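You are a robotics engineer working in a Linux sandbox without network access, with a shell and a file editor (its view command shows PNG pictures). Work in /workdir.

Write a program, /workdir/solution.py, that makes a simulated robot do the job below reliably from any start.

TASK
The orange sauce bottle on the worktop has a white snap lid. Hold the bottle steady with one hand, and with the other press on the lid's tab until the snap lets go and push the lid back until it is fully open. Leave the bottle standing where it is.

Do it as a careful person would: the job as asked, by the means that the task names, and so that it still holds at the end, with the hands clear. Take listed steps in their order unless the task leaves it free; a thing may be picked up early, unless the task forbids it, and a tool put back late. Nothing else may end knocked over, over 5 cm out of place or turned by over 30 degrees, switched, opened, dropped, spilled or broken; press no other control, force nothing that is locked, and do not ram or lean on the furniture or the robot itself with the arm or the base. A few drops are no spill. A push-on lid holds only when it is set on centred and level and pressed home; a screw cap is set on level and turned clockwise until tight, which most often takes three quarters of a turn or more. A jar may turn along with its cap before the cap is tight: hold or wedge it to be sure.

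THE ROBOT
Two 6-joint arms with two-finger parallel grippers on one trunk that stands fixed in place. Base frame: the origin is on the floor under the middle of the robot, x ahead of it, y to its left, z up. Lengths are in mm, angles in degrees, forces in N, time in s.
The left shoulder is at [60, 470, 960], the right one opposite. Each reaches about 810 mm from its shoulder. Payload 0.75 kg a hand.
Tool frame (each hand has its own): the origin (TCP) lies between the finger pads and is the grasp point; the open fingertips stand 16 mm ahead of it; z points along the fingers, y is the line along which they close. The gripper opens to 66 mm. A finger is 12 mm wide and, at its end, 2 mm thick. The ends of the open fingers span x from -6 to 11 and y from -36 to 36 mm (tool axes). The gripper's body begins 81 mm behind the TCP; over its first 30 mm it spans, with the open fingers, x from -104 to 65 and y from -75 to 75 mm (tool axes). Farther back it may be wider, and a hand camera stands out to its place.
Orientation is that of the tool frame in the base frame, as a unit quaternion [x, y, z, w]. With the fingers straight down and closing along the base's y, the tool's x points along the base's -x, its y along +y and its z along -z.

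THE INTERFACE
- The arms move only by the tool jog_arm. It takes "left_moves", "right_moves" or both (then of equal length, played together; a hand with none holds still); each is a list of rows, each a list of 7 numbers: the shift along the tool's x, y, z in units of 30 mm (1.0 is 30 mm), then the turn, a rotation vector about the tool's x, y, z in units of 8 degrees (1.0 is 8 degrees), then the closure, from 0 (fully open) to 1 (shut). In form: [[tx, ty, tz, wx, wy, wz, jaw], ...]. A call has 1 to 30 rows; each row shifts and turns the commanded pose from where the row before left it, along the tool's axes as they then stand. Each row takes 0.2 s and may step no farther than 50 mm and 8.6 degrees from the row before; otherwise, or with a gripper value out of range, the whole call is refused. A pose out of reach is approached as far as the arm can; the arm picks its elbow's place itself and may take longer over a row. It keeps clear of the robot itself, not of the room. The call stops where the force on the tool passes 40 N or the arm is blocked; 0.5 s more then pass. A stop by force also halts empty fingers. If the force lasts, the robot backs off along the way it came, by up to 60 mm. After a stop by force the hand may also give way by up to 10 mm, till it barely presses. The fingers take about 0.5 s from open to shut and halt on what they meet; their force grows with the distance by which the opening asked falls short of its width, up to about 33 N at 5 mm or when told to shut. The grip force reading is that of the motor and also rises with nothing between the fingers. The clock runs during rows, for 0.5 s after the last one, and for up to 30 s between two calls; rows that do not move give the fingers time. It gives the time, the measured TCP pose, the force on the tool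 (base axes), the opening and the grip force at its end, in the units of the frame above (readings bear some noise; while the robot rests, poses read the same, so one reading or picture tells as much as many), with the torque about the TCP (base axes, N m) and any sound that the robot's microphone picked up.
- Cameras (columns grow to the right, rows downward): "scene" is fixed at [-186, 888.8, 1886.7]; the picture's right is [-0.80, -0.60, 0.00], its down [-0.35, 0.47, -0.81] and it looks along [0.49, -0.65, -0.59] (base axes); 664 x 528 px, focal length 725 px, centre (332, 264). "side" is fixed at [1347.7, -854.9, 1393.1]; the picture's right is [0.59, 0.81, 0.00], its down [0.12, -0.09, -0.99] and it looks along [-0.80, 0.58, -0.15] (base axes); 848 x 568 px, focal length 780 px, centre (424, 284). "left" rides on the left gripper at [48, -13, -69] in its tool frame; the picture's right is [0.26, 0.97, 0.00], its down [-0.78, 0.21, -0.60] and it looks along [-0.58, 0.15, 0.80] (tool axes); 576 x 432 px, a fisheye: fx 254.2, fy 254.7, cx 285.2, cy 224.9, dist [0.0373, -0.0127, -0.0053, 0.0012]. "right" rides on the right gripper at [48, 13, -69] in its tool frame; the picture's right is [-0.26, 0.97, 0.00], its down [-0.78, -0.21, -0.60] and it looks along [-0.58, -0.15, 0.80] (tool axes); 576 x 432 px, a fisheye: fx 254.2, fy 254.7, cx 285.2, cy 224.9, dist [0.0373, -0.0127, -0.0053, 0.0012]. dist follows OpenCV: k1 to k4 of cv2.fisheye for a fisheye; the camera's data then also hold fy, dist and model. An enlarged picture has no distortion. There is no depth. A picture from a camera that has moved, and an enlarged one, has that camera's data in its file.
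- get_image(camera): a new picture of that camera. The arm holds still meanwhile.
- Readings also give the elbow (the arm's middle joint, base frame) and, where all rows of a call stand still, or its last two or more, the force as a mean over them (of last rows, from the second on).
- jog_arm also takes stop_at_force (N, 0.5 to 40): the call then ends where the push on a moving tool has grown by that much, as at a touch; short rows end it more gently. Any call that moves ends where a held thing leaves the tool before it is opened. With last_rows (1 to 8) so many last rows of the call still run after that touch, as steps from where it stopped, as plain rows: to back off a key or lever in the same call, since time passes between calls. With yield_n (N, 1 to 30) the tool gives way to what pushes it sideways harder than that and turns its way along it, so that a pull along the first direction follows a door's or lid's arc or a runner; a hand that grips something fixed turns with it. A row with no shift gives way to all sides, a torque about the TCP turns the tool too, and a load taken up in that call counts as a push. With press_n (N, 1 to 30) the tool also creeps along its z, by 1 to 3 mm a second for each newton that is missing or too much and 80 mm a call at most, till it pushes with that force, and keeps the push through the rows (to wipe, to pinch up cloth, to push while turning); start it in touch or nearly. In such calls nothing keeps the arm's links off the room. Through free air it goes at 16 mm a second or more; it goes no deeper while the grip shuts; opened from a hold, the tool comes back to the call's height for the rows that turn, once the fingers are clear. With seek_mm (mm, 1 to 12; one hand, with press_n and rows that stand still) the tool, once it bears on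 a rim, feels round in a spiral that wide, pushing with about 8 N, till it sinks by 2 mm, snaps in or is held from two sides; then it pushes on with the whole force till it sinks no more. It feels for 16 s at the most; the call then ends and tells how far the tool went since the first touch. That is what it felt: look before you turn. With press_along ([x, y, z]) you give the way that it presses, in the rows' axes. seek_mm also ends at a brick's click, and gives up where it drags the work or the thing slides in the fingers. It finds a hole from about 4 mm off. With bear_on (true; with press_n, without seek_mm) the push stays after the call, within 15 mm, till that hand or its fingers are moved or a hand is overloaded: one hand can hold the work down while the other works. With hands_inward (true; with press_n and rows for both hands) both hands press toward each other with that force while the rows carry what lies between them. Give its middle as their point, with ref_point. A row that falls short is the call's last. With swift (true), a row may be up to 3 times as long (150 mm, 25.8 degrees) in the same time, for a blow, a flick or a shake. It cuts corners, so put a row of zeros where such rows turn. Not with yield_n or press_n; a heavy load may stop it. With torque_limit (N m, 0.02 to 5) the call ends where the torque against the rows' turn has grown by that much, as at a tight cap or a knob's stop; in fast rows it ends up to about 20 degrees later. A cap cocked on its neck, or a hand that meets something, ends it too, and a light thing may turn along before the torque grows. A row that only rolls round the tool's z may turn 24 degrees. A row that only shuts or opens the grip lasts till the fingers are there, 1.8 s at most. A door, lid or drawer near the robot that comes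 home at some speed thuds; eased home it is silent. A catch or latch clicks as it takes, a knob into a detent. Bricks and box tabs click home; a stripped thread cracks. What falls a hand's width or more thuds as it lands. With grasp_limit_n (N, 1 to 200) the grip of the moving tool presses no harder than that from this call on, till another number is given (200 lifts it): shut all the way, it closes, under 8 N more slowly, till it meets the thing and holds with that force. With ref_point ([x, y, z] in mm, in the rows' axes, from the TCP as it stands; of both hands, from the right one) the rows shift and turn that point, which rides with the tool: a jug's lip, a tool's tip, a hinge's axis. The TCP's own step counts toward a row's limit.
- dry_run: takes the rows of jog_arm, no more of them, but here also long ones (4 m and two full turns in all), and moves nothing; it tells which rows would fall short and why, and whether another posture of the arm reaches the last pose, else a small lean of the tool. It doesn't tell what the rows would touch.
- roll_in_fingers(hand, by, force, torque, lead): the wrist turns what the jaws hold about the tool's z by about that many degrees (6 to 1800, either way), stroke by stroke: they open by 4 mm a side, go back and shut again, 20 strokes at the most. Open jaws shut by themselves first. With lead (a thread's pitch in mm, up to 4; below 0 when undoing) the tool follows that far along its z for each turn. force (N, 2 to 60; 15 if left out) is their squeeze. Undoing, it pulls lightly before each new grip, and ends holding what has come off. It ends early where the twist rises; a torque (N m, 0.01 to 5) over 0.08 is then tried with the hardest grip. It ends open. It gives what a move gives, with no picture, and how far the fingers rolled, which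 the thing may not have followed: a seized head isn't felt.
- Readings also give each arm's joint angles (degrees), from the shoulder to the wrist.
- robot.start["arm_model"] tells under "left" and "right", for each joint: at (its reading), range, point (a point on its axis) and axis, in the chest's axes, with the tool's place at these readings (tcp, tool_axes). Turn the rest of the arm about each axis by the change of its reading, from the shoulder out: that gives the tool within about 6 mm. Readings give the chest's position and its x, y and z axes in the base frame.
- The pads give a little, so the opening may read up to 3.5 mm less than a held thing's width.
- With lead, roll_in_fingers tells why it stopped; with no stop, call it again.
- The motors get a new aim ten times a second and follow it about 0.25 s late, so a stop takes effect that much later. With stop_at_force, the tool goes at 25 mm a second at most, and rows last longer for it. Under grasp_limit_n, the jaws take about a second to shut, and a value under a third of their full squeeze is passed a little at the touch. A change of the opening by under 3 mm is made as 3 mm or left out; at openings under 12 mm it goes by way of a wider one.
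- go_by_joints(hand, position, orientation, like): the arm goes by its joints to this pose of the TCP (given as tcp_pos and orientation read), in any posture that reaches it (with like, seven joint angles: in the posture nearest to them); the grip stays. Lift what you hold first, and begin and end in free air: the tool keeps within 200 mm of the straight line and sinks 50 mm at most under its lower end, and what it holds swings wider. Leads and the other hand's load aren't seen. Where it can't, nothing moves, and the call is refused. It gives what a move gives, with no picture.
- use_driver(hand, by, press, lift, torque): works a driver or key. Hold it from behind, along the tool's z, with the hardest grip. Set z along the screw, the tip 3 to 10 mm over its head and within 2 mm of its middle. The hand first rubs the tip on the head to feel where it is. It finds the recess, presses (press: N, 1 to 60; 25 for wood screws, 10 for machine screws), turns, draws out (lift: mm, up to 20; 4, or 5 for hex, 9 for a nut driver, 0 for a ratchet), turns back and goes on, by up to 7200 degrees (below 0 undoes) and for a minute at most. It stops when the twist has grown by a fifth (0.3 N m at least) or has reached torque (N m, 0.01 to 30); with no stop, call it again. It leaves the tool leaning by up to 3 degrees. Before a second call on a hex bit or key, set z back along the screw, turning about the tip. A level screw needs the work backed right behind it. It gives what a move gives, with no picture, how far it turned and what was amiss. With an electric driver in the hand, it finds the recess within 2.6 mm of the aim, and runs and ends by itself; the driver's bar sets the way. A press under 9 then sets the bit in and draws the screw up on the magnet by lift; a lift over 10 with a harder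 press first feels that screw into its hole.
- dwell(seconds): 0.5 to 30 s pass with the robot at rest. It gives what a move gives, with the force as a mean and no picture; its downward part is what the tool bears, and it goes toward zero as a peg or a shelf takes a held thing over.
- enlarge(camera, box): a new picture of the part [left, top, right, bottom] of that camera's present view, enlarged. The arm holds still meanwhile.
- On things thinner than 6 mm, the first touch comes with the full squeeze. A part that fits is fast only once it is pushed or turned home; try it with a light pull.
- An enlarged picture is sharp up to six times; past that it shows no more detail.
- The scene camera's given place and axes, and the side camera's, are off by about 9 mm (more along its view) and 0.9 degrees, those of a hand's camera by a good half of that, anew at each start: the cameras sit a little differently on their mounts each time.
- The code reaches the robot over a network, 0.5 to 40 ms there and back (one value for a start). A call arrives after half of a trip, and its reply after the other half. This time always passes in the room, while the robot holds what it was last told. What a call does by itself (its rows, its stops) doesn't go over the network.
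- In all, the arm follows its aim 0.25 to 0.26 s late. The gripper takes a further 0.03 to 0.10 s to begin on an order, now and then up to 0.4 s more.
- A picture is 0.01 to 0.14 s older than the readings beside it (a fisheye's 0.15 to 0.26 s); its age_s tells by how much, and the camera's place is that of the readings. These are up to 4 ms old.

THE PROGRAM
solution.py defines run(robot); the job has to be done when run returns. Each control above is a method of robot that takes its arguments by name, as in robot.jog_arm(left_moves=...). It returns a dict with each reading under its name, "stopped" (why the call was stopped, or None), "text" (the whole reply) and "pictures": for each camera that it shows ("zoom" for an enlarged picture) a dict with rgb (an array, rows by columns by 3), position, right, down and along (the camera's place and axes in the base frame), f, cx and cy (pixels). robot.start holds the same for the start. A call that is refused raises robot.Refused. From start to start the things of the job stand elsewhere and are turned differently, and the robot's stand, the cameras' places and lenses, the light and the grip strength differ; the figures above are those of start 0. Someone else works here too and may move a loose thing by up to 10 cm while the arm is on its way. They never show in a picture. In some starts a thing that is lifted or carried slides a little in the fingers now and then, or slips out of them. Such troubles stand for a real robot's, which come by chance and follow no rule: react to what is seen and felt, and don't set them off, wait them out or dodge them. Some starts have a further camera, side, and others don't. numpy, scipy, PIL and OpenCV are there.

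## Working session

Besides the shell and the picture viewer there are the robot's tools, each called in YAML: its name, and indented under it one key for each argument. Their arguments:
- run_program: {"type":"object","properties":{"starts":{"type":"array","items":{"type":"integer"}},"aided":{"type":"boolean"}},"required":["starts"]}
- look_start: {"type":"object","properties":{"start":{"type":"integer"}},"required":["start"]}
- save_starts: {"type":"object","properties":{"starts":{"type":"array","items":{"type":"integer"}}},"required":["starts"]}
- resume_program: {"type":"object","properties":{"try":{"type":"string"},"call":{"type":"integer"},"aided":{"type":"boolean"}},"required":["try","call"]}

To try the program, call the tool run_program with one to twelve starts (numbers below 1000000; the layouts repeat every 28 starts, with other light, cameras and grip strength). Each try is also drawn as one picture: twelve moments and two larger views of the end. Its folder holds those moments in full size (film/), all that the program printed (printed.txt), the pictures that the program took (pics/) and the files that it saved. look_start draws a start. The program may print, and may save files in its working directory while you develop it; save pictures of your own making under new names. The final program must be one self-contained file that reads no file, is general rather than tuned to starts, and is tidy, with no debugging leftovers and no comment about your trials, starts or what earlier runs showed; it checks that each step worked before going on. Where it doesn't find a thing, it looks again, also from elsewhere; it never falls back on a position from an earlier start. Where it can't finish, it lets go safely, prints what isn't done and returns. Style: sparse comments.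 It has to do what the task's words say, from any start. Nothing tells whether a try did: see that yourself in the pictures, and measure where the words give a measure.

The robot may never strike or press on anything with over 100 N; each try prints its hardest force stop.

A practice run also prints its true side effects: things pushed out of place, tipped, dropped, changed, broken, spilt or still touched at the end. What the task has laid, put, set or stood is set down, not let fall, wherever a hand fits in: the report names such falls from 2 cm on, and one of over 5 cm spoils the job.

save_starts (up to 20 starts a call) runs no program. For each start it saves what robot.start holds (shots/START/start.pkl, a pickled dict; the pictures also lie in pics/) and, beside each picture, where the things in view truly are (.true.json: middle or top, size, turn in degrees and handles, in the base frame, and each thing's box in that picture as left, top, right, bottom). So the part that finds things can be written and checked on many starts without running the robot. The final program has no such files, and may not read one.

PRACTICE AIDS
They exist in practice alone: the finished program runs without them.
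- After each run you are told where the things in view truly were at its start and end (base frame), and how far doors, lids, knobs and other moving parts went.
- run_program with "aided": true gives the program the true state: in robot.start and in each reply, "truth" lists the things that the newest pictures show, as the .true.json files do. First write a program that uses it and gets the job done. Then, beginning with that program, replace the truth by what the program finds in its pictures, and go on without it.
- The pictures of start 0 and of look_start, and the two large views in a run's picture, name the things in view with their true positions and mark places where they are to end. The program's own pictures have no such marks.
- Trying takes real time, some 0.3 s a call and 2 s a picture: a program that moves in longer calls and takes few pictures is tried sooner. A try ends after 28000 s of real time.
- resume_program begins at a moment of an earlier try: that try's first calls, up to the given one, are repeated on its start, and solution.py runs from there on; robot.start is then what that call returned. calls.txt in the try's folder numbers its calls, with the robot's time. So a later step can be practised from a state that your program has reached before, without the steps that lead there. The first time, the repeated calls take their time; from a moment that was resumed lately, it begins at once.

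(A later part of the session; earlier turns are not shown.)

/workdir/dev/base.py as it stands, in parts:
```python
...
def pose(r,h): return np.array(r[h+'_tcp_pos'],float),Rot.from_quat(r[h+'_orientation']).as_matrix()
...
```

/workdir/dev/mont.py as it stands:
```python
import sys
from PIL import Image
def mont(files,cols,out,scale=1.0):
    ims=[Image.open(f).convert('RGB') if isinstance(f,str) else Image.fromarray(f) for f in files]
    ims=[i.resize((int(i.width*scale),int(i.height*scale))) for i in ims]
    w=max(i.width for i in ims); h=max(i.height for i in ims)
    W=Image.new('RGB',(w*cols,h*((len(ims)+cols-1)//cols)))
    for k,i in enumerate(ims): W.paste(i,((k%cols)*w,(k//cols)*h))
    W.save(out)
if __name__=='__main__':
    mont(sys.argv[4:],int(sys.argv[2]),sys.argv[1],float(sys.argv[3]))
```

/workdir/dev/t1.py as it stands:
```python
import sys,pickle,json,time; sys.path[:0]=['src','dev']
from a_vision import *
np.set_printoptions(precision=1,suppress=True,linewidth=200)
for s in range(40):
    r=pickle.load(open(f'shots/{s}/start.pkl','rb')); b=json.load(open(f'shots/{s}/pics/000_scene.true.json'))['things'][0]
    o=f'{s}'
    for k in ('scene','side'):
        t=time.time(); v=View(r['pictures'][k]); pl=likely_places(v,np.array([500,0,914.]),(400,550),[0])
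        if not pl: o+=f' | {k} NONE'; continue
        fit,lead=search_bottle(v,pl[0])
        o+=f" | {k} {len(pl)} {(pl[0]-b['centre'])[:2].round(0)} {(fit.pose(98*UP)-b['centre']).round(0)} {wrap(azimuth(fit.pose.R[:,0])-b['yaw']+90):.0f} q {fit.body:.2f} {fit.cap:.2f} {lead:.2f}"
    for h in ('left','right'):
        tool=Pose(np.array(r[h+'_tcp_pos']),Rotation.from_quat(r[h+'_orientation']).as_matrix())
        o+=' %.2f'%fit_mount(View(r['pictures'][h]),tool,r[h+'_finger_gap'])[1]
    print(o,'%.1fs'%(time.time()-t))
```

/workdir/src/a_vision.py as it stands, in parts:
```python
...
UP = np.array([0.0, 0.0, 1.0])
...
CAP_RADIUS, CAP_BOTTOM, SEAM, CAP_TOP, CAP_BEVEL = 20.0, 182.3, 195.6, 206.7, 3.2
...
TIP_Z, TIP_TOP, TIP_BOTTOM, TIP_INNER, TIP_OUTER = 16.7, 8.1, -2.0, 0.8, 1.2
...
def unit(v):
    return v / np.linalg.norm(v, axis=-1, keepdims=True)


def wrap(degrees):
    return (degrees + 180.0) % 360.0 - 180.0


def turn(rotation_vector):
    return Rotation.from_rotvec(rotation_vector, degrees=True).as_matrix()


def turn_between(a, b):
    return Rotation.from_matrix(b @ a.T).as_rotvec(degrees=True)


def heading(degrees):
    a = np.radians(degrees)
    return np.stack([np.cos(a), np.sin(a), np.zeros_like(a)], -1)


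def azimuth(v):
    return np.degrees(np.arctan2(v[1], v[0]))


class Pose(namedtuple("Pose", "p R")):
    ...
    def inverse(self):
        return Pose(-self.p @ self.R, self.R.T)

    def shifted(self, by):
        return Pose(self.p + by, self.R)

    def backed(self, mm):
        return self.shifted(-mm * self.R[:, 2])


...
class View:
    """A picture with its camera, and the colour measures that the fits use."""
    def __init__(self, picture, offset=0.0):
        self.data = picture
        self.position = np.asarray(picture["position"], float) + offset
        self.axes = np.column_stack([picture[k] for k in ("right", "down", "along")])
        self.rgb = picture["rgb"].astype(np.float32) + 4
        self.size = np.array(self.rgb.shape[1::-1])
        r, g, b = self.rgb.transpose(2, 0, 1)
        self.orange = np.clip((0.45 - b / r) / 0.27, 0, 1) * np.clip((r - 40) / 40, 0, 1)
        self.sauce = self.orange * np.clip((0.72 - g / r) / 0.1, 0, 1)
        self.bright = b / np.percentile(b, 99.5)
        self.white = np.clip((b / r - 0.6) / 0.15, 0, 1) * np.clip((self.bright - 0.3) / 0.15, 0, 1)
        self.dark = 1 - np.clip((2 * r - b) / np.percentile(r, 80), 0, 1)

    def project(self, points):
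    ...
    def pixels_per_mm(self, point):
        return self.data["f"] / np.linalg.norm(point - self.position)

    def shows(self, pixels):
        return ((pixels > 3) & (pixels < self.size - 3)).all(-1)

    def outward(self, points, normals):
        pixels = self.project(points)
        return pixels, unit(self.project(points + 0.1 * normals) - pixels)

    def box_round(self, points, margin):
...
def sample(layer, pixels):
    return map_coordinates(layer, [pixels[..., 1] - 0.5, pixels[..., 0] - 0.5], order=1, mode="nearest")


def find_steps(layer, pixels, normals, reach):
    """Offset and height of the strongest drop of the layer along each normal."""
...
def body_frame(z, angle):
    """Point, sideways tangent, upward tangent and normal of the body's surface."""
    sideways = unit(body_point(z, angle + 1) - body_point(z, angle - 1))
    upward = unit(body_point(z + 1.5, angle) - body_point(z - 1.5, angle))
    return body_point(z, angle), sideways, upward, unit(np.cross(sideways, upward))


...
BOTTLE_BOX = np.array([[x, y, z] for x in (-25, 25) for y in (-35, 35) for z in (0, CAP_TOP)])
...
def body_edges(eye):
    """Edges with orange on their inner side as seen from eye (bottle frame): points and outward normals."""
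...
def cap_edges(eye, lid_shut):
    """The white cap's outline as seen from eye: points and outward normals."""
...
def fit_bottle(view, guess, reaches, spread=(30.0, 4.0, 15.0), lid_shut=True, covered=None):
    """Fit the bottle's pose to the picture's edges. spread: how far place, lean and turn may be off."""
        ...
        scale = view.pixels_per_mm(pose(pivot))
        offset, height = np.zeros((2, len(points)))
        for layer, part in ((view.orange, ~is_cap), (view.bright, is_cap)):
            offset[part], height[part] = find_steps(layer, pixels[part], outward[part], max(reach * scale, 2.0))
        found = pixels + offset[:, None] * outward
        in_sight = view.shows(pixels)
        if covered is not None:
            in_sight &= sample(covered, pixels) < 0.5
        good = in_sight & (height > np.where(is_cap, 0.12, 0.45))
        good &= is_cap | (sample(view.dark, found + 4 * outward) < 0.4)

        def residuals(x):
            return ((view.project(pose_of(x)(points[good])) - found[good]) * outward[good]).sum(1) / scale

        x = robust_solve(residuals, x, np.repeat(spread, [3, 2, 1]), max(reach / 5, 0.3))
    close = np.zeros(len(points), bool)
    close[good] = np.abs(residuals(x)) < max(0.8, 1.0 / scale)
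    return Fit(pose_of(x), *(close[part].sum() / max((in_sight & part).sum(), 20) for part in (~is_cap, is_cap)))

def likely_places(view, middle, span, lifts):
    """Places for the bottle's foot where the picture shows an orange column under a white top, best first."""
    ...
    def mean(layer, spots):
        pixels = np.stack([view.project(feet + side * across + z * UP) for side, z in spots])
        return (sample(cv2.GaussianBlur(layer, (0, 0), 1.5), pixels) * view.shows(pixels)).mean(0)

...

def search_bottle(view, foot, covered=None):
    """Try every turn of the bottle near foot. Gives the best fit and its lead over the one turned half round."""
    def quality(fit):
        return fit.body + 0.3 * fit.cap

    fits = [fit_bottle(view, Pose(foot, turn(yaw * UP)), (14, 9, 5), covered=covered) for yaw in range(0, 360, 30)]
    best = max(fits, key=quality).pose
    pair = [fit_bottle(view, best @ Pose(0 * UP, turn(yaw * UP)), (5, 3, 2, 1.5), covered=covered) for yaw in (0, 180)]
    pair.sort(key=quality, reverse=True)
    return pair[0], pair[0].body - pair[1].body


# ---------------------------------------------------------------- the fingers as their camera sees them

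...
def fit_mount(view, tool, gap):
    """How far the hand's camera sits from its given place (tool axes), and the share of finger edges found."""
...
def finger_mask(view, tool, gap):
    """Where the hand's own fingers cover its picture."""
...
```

```bash
cd /workdir && cat > dev/viz.py <<'EOF'
import sys; sys.path[:0]=['src','dev']
from a_vision import *
from mont import mont
def overlay(view,pose,lid_shut=True,text='',crop=None):
    im=view.data['rgb'].copy(); eye=pose.inverse()(view.position); sc=view.pixels_per_mm(pose(160*UP))
    for (P,N),layer,th in ((body_edges(eye),view.orange,.45),(cap_edges(eye,lid_shut),view.bright,.12)):
        u,d=view.outward(pose(P),N@pose.R.T); o,h=find_steps(layer,u,d,max(2,1.5*sc)); dk=sample(view.dark,u+d*(o[:,None]+4))
        for q,oo,hh,k in zip(u,o,h,dk):
            col=(255,0,255) if hh<th else (0,255,255) if (k>.4 and th>.3) else (0,0,255) if abs(oo)>max(.8*sc,1) else (0,255,0)
            cv2.circle(im,tuple(np.round((q-.5)*16).astype(int)),20,col,-1,cv2.LINE_AA,4)
    cv2.putText(im,text,(5,20),0,.6,(255,255,255),2)
    return im
EOF
cat > dev/t2.py <<'EOF'
from viz import *
import pickle,time
np.set_printoptions(precision=1,suppress=True,linewidth=200)
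ims=[]
for s in (1,2,3,5,8,9,10,13,17,23):
    L=pickle.load(open(f'runs/005_start{s}/log.pkl','rb')); b=L['b']; o=f'{s}'
    for k in ('scene','side','left','right'):
        cov=None
        if k[0]=='s': v=View(L[k]); pl=likely_places(v,np.array([*b['centre'][:2],914.]),(100,100),[0])
        else:
            r=L[k]['r']; tool=Pose(np.array(r[k+'_tcp_pos']),Rotation.from_quat(r[k+'_orientation']).as_matrix())
            m,q=fit_mount(View(L[k]['raw']),tool,66); v=View(L[k]['raw'],tool.R@m)
            pl=likely_places(v,np.array([*b['centre'][:2],914.]),(130,130),[-20,0,20]); v=View(L[k]['z'],tool.R@m); cov=finger_mask(v,tool,66)
        fit,lead=search_bottle(v,pl[0],cov)
        o+=f" | {k} {(fit.pose(190*UP)-b['centre']-[0,0,92]).round(0)} {wrap(azimuth(fit.pose.R[:,0])-b['yaw']+90):.0f} q {fit.body:.2f} {fit.cap:.2f} {lead:.2f}"
        ims.append((fit.body,overlay(v,fit.pose,text=f'{s}{k}')))
    print(o)
ims.sort(key=lambda x:x[0]); mont([i for _,i in ims[:6]],3,'dev/a.png',.8)
EOF
python3 dev/t2.py
```

```text
1 | scene [ 1. 13.  4.] 0 q 0.69 0.72 0.39 | side [15. -6. -3.] 0 q 0.76 0.93 0.38 | left [-0. 10. -2.] 2 q 0.79 0.81 0.29 | right [  7.  -2. -19.] 1 q 0.61 0.97 0.15
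2 | scene [ 22. -17.   4.] -2 q 0.55 0.98 0.28 | side [  4. -11.  -0.] 0 q 0.33 1.00 0.20 | left [-4. -2. -6.] 1 q 0.52 0.89 0.10 | right [-7.  5.  4.] -1 q 0.70 1.00 0.35
3 | scene [-18. -14.  -1.] 1 q 0.89 0.98 0.50 | side [15. -5.  2.] -0 q 0.51 1.00 0.26 | left [-18. -10.   3.] -4 q 0.51 0.70 0.05 | right [ 8. -6. -9.] -1 q 0.43 0.27 0.15
5 | scene [-13. -13. -11.] 0 q 0.58 0.90 0.31 | side [-5. -8. -3.] 0 q 0.49 1.00 0.25 | left [-10.  -4.  13.] 1 q 0.68 0.97 0.35 | right [ 3. -7. -5.] -2 q 0.73 0.95 0.40
8 | scene [10. 11.  3.] 0 q 0.88 1.00 0.34 | side [-2. -4. -2.] -0 q 0.50 0.98 0.16 | left [-7. -2. -1.] -3 q 0.46 0.73 0.18 | right [ -2.   6. -11.] 1 q 0.69 0.99 0.25
9 | scene [-17.   0.  -4.] -1 q 0.86 0.91 0.53 | side [16. -9. -0.] 0 q 0.49 0.99 0.31 | left [ 7.  7. -4.] 2 q 0.63 0.80 0.33 | right [ 15. -12. -14.] -4 q 0.65 0.86 0.33
10 | scene [-15. -12.  -3.] 0 q 0.75 0.91 0.46 | side [-9. -6. -2.] 0 q 0.45 1.00 0.32 | left [ 3.  4. -2.] 1 q 0.79 0.77 0.43 | right [  9. -14.  -4.] -4 q 0.47 0.95 0.04
13 | scene [ 11.  19. -12.] 0 q 0.57 1.00 0.32 | side [ 3. -4.  1.] -0 q 0.75 1.00 0.32 | left [-7. -2. -1.] 1 q 0.62 0.78 0.17 | right [-15.  10.   8.] 1 q 0.80 0.89 0.36
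17 | scene [-5.  3.  2.] -1 q 0.77 0.98 0.44 | side [11. -3. -5.] -0 q 0.51 1.00 0.26 | left [ 20.  24. -15.] 3 q 0.81 0.74 0.31 | right [ -8.  16. -16.] 1 q 0.81 0.93 0.39
23 | scene [-11.  -7. -12.] 0 q 0.81 0.56 0.33 | side [ 3. -1. 11.] 1 q 0.62 0.85 0.23 | left [ 24.  -9. -27.] 4 q 0.26 0.12 0.04 | right [-9.  6.  3.] 1 q 0.57 0.93 0.13
```

View /workdir/dev/a.png

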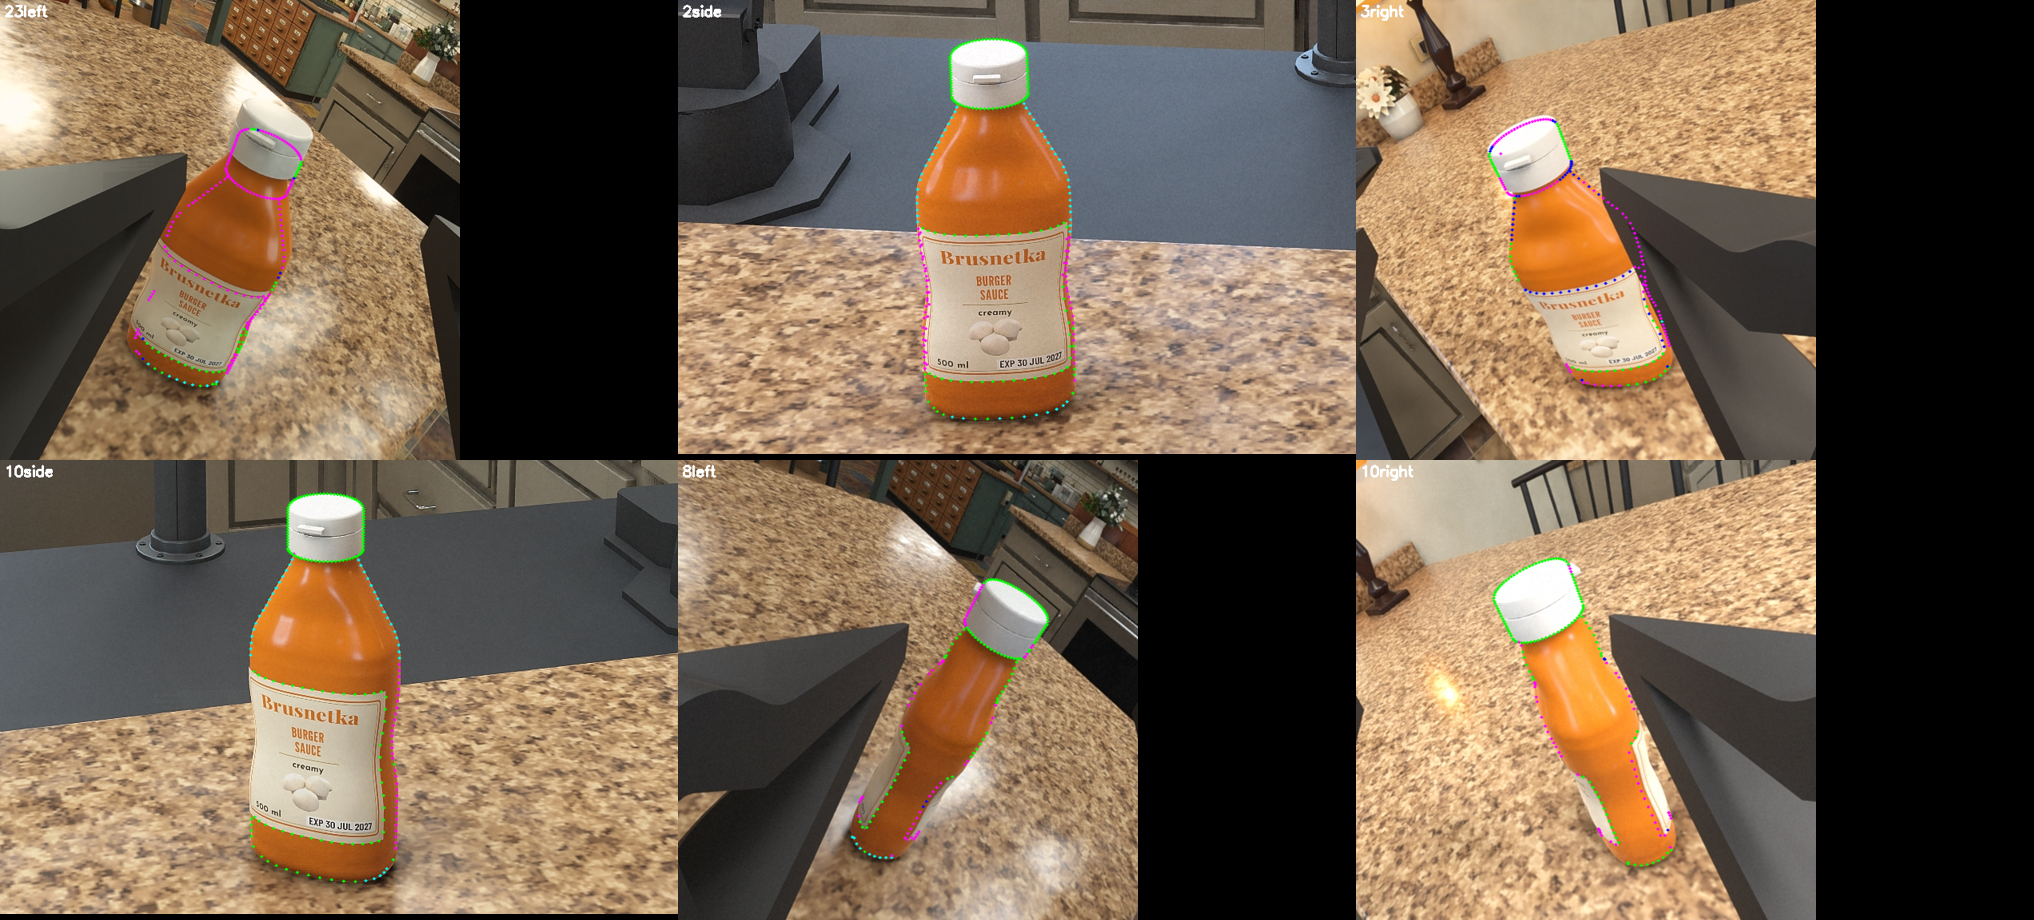

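```bash
cd /workdir && python3 - <<'EOF'
s=open('src/a_vision.py').read()
s=s.replace("""        self.orange = np.clip((0.45 - b / r) / 0.27, 0, 1) * np.clip((r - 40) / 40, 0, 1)
        self.sauce = self.orange * np.clip((0.72 - g / r) / 0.1, 0, 1)
""","""        self.orange = np.clip((1.45 - (g + b) / r) / 0.7, 0, 1) * np.clip((r - 40) / 40, 0, 1)
        self.sauce = np.clip((self.orange - 0.45) / 0.35, 0, 1)
""")
s=s.replace("""        good = in_sight & (height > np.where(is_cap, 0.12, 0.45))
        good &= is_cap | (sample(view.dark, found + 4 * outward) < 0.4)
""","""        good = in_sight & (height > np.where(is_cap, 0.1, 0.22))
""")
a=s.index("def search_bottle"); b=s.index("# ---------------------------------------------------------------- the fingers")
s=s[:a]+'''def slide_bottle(view, guess, layers):
    """Shift the guess to where the colours on the two sides of its edges match best. Gives match and pose."""
    eye = guess.inverse()(view.position)
    ray = unit(guess(130 * UP) - view.position)
    across = unit(np.cross(ray, UP))
    steps = np.arange(-32.0, 33, 4)
    shifts = np.stack(np.meshgrid(steps, steps, np.arange(-36.0, 37, 12)), -1).reshape(-1, 3)
    shifts = shifts @ np.array([across, np.cross(ray, across), ray])
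    match = 0.0
    for (points, normals), layer, weight in zip((body_edges(eye), cap_edges(eye, True)), layers, (1.0, 0.7)):
        inner, outer = (view.project(guess(points[::3] + mm * normals[::3]) + shifts[:, None]) for mm in (-4, 4))
        match = match + weight * (sample(layer, inner) - sample(layer, outer)).mean(1)
    return match.max(), guess.shifted(shifts[match.argmax()])


def front_label_vote(view, pose, covered):
    """From -1 to 1: whether the taller label, over which the tab lies, is on the pose's front."""
    z, angle = (a.ravel() for a in np.meshgrid([105.0, 107.0, 111.0], np.r_[-52:53:4.0, 128:233:4.0]))
    points, _, _, normals = body_frame(z, angle)
    pixels = view.project(pose(points))
    facing = (unit(pose.inverse()(view.position) - points) * normals).sum(1)
    weight = np.clip(facing - 0.15, 0, 0.3) * view.shows(pixels) * (sample(view.dark, pixels) < 0.4)
    if covered is not None:
        weight *= 1 - sample(covered, pixels)
    votes = np.where(angle < 90, 1, -1) * (1 - 2 * sample(view.sauce, pixels))
    return weight @ votes / max(weight.sum(), 2.0)


def search_bottle(view, foot, covered=None):
    """Try every turn of the bottle near foot. Gives the best fit and its lead over the one turned half round."""
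    def quality(fit):
        return fit.body + 0.3 * fit.cap + 0.2 * front_label_vote(view, fit.pose, covered)

    blur = 2 * view.pixels_per_mm(foot + 130 * UP)
    layers = [cv2.GaussianBlur(layer, (0, 0), blur) for layer in (view.sauce, view.white - view.sauce)]
    slid = sorted((slide_bottle(view, Pose(foot, turn(yaw * UP)), layers) for yaw in range(0, 360, 30)), key=lambda s: -s[0])
    best = max((fit_bottle(view, pose, (12, 9, 6, 4, 2), covered=covered) for _, pose in slid[:6]), key=quality).pose
    pair = [fit_bottle(view, best @ Pose(0 * UP, turn(yaw * UP)), (6, 4, 2, 1.5), covered=covered) for yaw in (0, 180)]
    pair.sort(key=quality, reverse=True)
    return pair[0], quality(pair[0]) - quality(pair[1])


'''+s[b:]
open('src/a_vision.py','w').write(s)
s=open('dev/viz.py').read()
s=s.replace("view.orange,.45","view.orange,.22").replace("view.bright,.12","view.bright,.1").replace("(0,255,255) if (k>.4 and th>.3) else ","")
open('dev/viz.py','w').write(s)
EOF
time python3 dev/t2.py; python3 dev/t1.py | awk '{print}' | grep -E "NONE| -?1[0-9][0-9] q|q 0\.[0-5]"
```

```text
1 | scene [ 1. 16.  6.] 0 q 0.97 0.76 0.75 | side [15. -5. -3.] 0 q 0.93 0.94 0.78 | left [-0. 10. -2.] 1 q 0.97 0.84 0.65 | right [  7.  -3. -19.] 1 q 0.78 0.97 0.59
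2 | scene [ 20. -17.   8.] -2 q 0.92 0.99 0.70 | side [  7. -10.   1.] -0 q 0.92 1.00 0.61 | left [-4. -2. -5.] 0 q 0.80 0.91 0.52 | right [-7.  5.  5.] -0 q 0.93 1.00 0.68
3 | scene [-18. -15.  -0.] 1 q 0.93 0.99 0.82 | side [18. -2.  3.] 0 q 0.94 1.00 0.73 | left [-18. -10.   3.] -3 q 0.61 0.70 0.43 | right [ 8. -7. -7.] -1 q 0.90 0.89 0.69
5 | scene [-15. -11.  -9.] -1 q 0.92 0.89 0.79 | side [-3. -8. -2.] -0 q 0.99 1.00 0.73 | left [-10.  -4.  13.] 0 q 0.94 0.97 0.67 | right [ 3. -7. -5.] -2 q 0.92 0.97 0.75
8 | scene [6. 8. 5.] 0 q 0.97 0.99 0.72 | side [-3. -5. -1.] 0 q 0.58 0.99 0.56 | left [-8. -1. -1.] -4 q 0.67 0.77 0.49 | right [ -3.   6. -11.] 1 q 0.89 1.00 0.65
9 | scene [-18.  -0.  -3.] -1 q 0.97 0.95 0.72 | side [21. -9.  3.] -0 q 1.00 1.00 0.74 | left [ 7.  7. -4.] 2 q 0.95 0.83 0.81 | right [ 15. -12. -14.] -4 q 0.85 0.91 0.76
10 | scene [-15. -13.  -1.] 0 q 0.89 0.92 0.82 | side [-8. -7. -2.] 0 q 0.98 1.00 0.81 | left [ 3.  4. -1.] 1 q 0.91 0.77 0.75 | right [  8. -15.  -4.] -5 q 0.72 0.97 0.54
13 | scene [ 10.  19. -10.] 0 q 0.76 1.00 0.68 | side [ 2. -4.  2.] -1 q 0.95 1.00 0.77 | left [-7. -2. -1.] -1 q 0.68 0.81 0.46 | right [-15.   9.   8.] 1 q 0.90 0.92 0.74
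17 | scene [-6.  2.  3.] -0 q 0.92 0.98 0.77 | side [12. -3. -5.] -0 q 0.85 1.00 0.61 | left [ 20.  24. -15.] 3 q 0.93 0.80 0.74 | right [ -9.  16. -16.] 1 q 0.92 0.95 0.79
23 | scene [-11.  -6. -10.] -0 q 0.95 0.57 0.81 | side [ 2.  1. 12.] 1 q 0.91 0.85 0.76 | left [11.  9. -3.] 1 q 0.85 0.59 0.74 | right [-9.  5.  3.] 0 q 0.72 0.97 0.57
8 | scene 2 [-4.  2.] [10. 13.  2.] -0 q 0.81 1.00 0.60 | side 2 [-25. -33.] [-3. -4. -1.] 1 q 0.48 1.00 0.56 0.83 0.97 0.8s
30 | scene 2 [26.  9.] [ 4. 14.  2.] -1 q 0.98 0.95 0.83 | side 2 [-2.  2.] [ 7.  0. -4.] -0 q 0.52 1.00 0.52 0.66 0.96 0.7s
real	0m30.595s
user	0m29.807s
sys	0m0.888s
```

```bash
cd /workdir && cat > src/b_arm.py <<'EOF'


# ---------------------------------------------------------------- arms

def tool_axes(direction, pitch):
    """Fingers pointing along the heading and down by pitch, closing level, camera on top."""
    forward = heading(direction) * np.cos(np.radians(pitch)) - UP * np.sin(np.radians(pitch))
    upward = unit(UP - forward * forward[2])
    return np.column_stack([upward, np.cross(forward, upward), forward])


class Arm:
    """Kinematics from the robot's arm model. Joints: waist, shoulder, (unused), elbow, roll, bend, roll."""

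    def __init__(self, start, name):
        model = start["arm_model"][name]
        points = np.array(model["point"]) + start["chest position"]
        self.shoulder = points[1]
        self.upper, self.fore = np.linalg.norm(points[3] - points[1]), np.linalg.norm(points[5] - points[3])
        self.hand = np.linalg.norm(np.array(model["tcp"]) - model["point"][5])
        self.sense = np.sign(model["axis"][0][2])
        upper_arm = (points[3] - points[1]) @ turn(self.sense * model["at"][0] * UP)
        self.crook = np.degrees(np.arctan2(upper_arm[0], upper_arm[2])) - model["at"][1]
        self.limits = np.array(model["range"], float)

    def joints(self, tool):
        """Joint angles with the wrist bent upward; the elbow's is negative out of reach."""
        wrist = tool.backed(self.hand).p - self.shoulder
        distance = np.linalg.norm(wrist)
        elbow = np.arccos(np.clip((distance ** 2 - self.upper ** 2 - self.fore ** 2) / (2 * self.upper * self.fore), -1, 1))
        shoulder = np.arctan2(np.hypot(*wrist[:2]), wrist[2])
        shoulder -= np.arctan2(self.fore * np.sin(elbow), self.upper + self.fore * np.cos(elbow))
        shoulder, elbow, waist = np.degrees(shoulder), np.degrees(elbow), azimuth(wrist)
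        w = (turn(waist * UP) @ turn([0, shoulder + elbow, 0])).T @ tool.R
        first, last = azimuth(-w[:2, 2]), azimuth([w[2, 0], -w[2, 1]])
        bend = -np.degrees(np.arccos(np.clip(w[2, 2], -1, 1)))
        elbow = elbow + self.crook if distance < self.upper + self.fore else self.upper + self.fore - distance
        return np.array([self.sense * waist, shoulder - self.crook, 0, elbow, self.sense * first, bend, self.sense * last])

    def strain(self, path):
        """How near a path of tool poses comes to the joints' limits, full stretch and a straight wrist."""
        q = np.unwrap([self.joints(tool) for tool in path], period=360, axis=0)
        low = self.limits[:, 0] + [10, 15, 0, 48, 25, 20, 25]
        high = self.limits[:, 1] - [10, 10, 0, 20, 25, 20, 25]
        over = np.maximum(np.maximum(low - q, q - high), 0).max(0) / [5, 8, 1, 16, 8, 8, 8]
        return (over ** 2).sum() + (max(20 - np.abs(q[:, 5]).min(), 0) / 6) ** 2


class Hand:
    """One hand and its camera. bottle is the bottle's pose as this hand's own readings place it."""

    def __init__(self, robot, name):
        self.robot, self.name = robot, name
        self.arm = Arm(robot.start, name)
        self.read(robot.start)
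        self.jaw = 0.0
        self.mount = np.zeros(3)
        self.bottle = None
        view = View(robot.start["pictures"][name])
        self.tool_from_camera = Pose(view.position, view.axes).inverse() @ self.tool

    def read(self, reply):
        self.tool = Pose(np.array(reply[self.name + "_tcp_pos"], float),
                         Rotation.from_quat(reply[self.name + "_orientation"]).as_matrix())
        self.gap = reply[self.name + "_finger_gap"]
        self.force = np.array(reply[self.name + "_wrist_force"], float)
        self.angles = np.array(reply[self.name + "_joint angles"], float)
        return reply

    def travel(self, tool):
        self.read(self.robot.go_by_joints(hand=self.name, position=tool.p.tolist(), like=self.arm.joints(tool).tolist(),
                                          orientation=Rotation.from_matrix(tool.R).as_quat().tolist()))

    def jog(self, *path, step=15.0, rest=2, **options):
        """Shift the command by what leads from the measured pose through the path."""
        rows, here = [], self.tool
        for goal in path:
            shift, spin = goal.p - here.p, turn_between(here.R, goal.R)
            count = int(max(np.linalg.norm(shift) / step, np.linalg.norm(spin) / min(step / 3, 8))) + 1
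            for k in range(count):
                axes = turn(spin * k / count) @ here.R
                rows.append([*(shift @ axes / count / 30).tolist(), *(spin @ axes / count / 8).tolist(), self.jaw])
            here = goal
        rows += [[0.0] * 6 + [self.jaw]] * rest
        for k in range(0, len(rows), 30):
            reply = self.read(self.robot.jog_arm(**{self.name + "_moves": rows[k:k + 30]}, **options))
            if reply["stopped"]:
                break
        return reply

    def grip(self, jaw, **options):
        self.jaw = jaw
        return self.jog(rest=4, **options)

    def view(self, picture):
        self.tool = Pose(np.array(picture["position"]), View(picture).axes) @ self.tool_from_camera
        return View(picture, self.tool.R @ self.mount)

    def look(self):
        self.wide = self.robot.get_image(camera=self.name)["pictures"][self.name]
        return self.view(self.wide)

    def look_closely(self, points, margin):
        """An enlarged picture round points given in the frame of the readings."""
        camera = self.tool @ self.tool_from_camera.inverse()
        aim = dict(self.wide, position=camera.p, right=camera.R[:, 0], down=camera.R[:, 1], along=camera.R[:, 2])
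        box = View(aim, self.tool.R @ self.mount).box_round(points, margin)
        return self.view(self.robot.enlarge(camera=self.name, box=box)["pictures"]["zoom"])
EOF
cat > dev/dbg.py <<'EOF'


import pickle
np.set_printoptions(precision=1, suppress=True, linewidth=200)
LOG = []
def keep(tag, view, **more):
    LOG.append(dict(tag=tag, pic=view.data, pos=view.position, **{k: (tuple(v) if isinstance(v, Pose) else v) for k, v in more.items()}))
    pickle.dump(LOG, open('log.pkl', 'wb'))
def tr(reply):
    t = reply.get('truth') or []
    b = [x for x in t if x['name'] == 'burger sauce bottle']; l = [x for x in t if 'lid' in x['name']]
    return (f"B{b[0]['centre']} y{b[0]['yaw']} t{b[0]['tilt']}" if b else '') + (f" L{l[0]['centre']} {l[0]['now']}" if l else '')
def snd(reply):
    return [x for x in reply['text'].split('\n') if not x.startswith(('left_', 'right_', 'time_s', 'chest'))]
def shot(robot, cam, P, half=90):
    v = View(robot.start['pictures'][cam]); u = v.project(np.array(P, float)); h = half * v.pixels_per_mm(np.array(P, float)); W, H = v.size
    return robot.enlarge(camera=cam, box=[int(max(0, u[0] - h * 1.3)), int(max(0, u[1] - h)), int(min(W, u[0] + h * 1.3)), int(min(H, u[1] + h))])
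EOF
cat > dev/e3.py <<'EOF'

CAP_BOX=np.array([[x,y,z] for x in (-22,22) for y in (-22,22) for z in (165,CAP_TOP)])
def track(h,close=False,lid_shut=True):
    v=h.look_closely(h.bottle(CAP_BOX if close else BOTTLE_BOX),15)
    f=fit_bottle(v,h.bottle,(8,5,3,2,1.2),spread=(8.,1.5,2.),covered=finger_mask(v,h.tool,h.gap),lid_shut=lid_shut)
    d=f.pose(190*UP)-h.bottle(190*UP); h.bottle=f.pose
    keep('track',v,pose=f.pose,tool=h.tool,gap=h.gap)
    return f'q {f.body:.2f} {f.cap:.2f} moved {d}'
def tip(h): return h.bottle.inverse()(h.tool([TIP_TOP,0,TIP_Z]))
def servo(h,goal,tol,close=False,n=5):
    for k in range(n):
        r=h.jog(h.bottle@goal)
        for j in range(3):
            if np.linalg.norm((h.bottle@goal).p-h.tool.p)<tol: break
            r=h.jog(h.bottle@goal)
        s=track(h,close); e=(h.bottle.inverse()@h.tool)
        print(' servo',h.name,'err',e.p-goal.p,turn_between(goal.R,e.R),s,'F',h.force,r['stopped'])
        if np.linalg.norm(e.p-goal.p)<tol: break
def run(robot):
    v=View(robot.start['pictures']['scene']); fit,lead=search_bottle(v,likely_places(v,np.array([500,0,914.]),(400,550),[0])[0])
    b=Pose(fit.pose.p,turn(azimuth(fit.pose.R[:,0])*UP)); th=azimuth(b.R[:,0]); top=b(190*UP)
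    O,H=Hand(robot,OPENER),Hand(robot,{'left':'right','right':'left'}[OPENER])
    rad=lambda h:azimuth(b.p-h.arm.shoulder)
    Ro=tool_axes(rad(O)+DO-th,0); Rh=tool_axes(rad(H)+DH-th,5)
    print('psi',wrap(rad(O)+DO-th-180),'hold',wrap(rad(H)+DH-th))
    lift=Pose(np.array([20.5,0,191])-Ro@[TIP_TOP,0,TIP_Z],Ro); hold=Pose(np.array([0,0,HZ])-Rh@[3,0,4],Rh)
    for h,g in ((O,lift.backed(70).shifted(25*UP)),(H,hold.backed(90).shifted(40*UP))):
        print(h.arm.joints(b@g)); h.travel(b@g); h.jog(); print(h.angles)
        v=h.look(); h.mount,q=fit_mount(v,h.tool,h.gap); v=h.view(h.wide)
        pl=likely_places(v,b.p,(130,130),[-20,0,20]); v=h.look_closely(pl[0]+BOTTLE_BOX,20)
        f,lead=search_bottle(v,pl[0],finger_mask(v,h.tool,h.gap)); h.bottle=f.pose; keep('find',v,pose=f.pose,tool=h.tool,gap=h.gap)
        print(h.name,h.mount,q,f.body,f.cap,lead,f.pose(190*UP)-top)
    servo(H,hold.backed(55),3); servo(H,hold,2)
    r=H.grip(1.0); print('grip',H.gap,H.force,snd(r)); print(tr(shot(robot,'scene',top)),track(H),H.bottle.inverse()(H.tool.p),track(O))
    O.grip(1.0)
    servo(O,lift.shifted([25,0,0]),2,True); servo(O,lift.shifted([6,0,0]),1.2,True); servo(O,lift,0.8,True)
    print('tip',tip(O)); shot(robot,'scene',top); shot(robot,'side',top)
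    for k in range(10):
        r=O.jog(O.tool.shifted(O.bottle.R@[-.3,0,3.5])); H.read(r)
        z=shot(robot,'side',top,60)
        print('up',tip(O),'F',O.force,H.force,H.tool.p,snd(r),tr(z),r['stopped'])
EOF
(cat src/a_vision.py src/b_arm.py dev/dbg.py dev/e3.py; echo "OPENER,DO,DH,HZ='left',-18,18,163") > solution.py
```

```text
(no output)
```

run_program:
  starts: [20]
  aided: true

```text
start 20: the program crashed; ended at 7 s after 5 calls; force stops 0; side effects: none; picture: runs/006_start20/film.png
truly, at the start (base frame, mm): burger sauce bottle middle [435.0, -23.0, 1012.0], turned 154.0 degrees; burger sauce bottle flip lid middle [435.0, -23.0, 1114.0], turned to -0.0 degrees (shut 0.0, open 150.0)
truly, at the end (base frame, mm): burger sauce bottle middle [435.0, -23.0, 1012.0], turned 154.0 degrees; burger sauce bottle flip lid middle [435.0, -23.0, 1114.0], turned to -0.0 degrees (shut 0.0, open 150.0)
truly, parts that move: burger sauce bottle flip lid turns from 0 (shut) to 150 (open) degrees: -0 at the start, -0 to -0 on the way, -0 at the end
psi 41.38091223707511 hold -0.4174717578834475
[  36.     6.5    0.   110.   -57.6  -42.9 -131. ]
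[  36.1    6.7    0.   110.1  -57.5  -42.6 -131.1]
left [-4.8  2.   3.2] 0.8552631578947368 0.9642857142857143 0.8522727272727273 0.7371142471389996 [-0.3 12.1  8.8]
[  32.4   -3.4    0.   118.6  -64.6  -39.  -124.9]
Traceback (most recent call last):
  File "solution.py", line 554, in run
    print(h.arm.joints(b@g)); h.travel(b@g); h.jog(); print(h.angles)
                              ~~~~~~~~^^^^^
  File "solution.py", line 472, in travel
    self.read(self.robot.go_by_joints(hand=self.name, position=tool.p.tolist(), like=self.arm.joints(tool).tolist(),
              ~~~~~~~~~~~~~~~~~~~~~~~^^^^^^^^^^^^^^^^^^^^^^^^^^^^^^^^^^^^^^^^^^^^^^^^^^^^^^^^^^^^^^^^^^^^^^^^^^^^^^^
Refused: it found no way there; nothing moved
```

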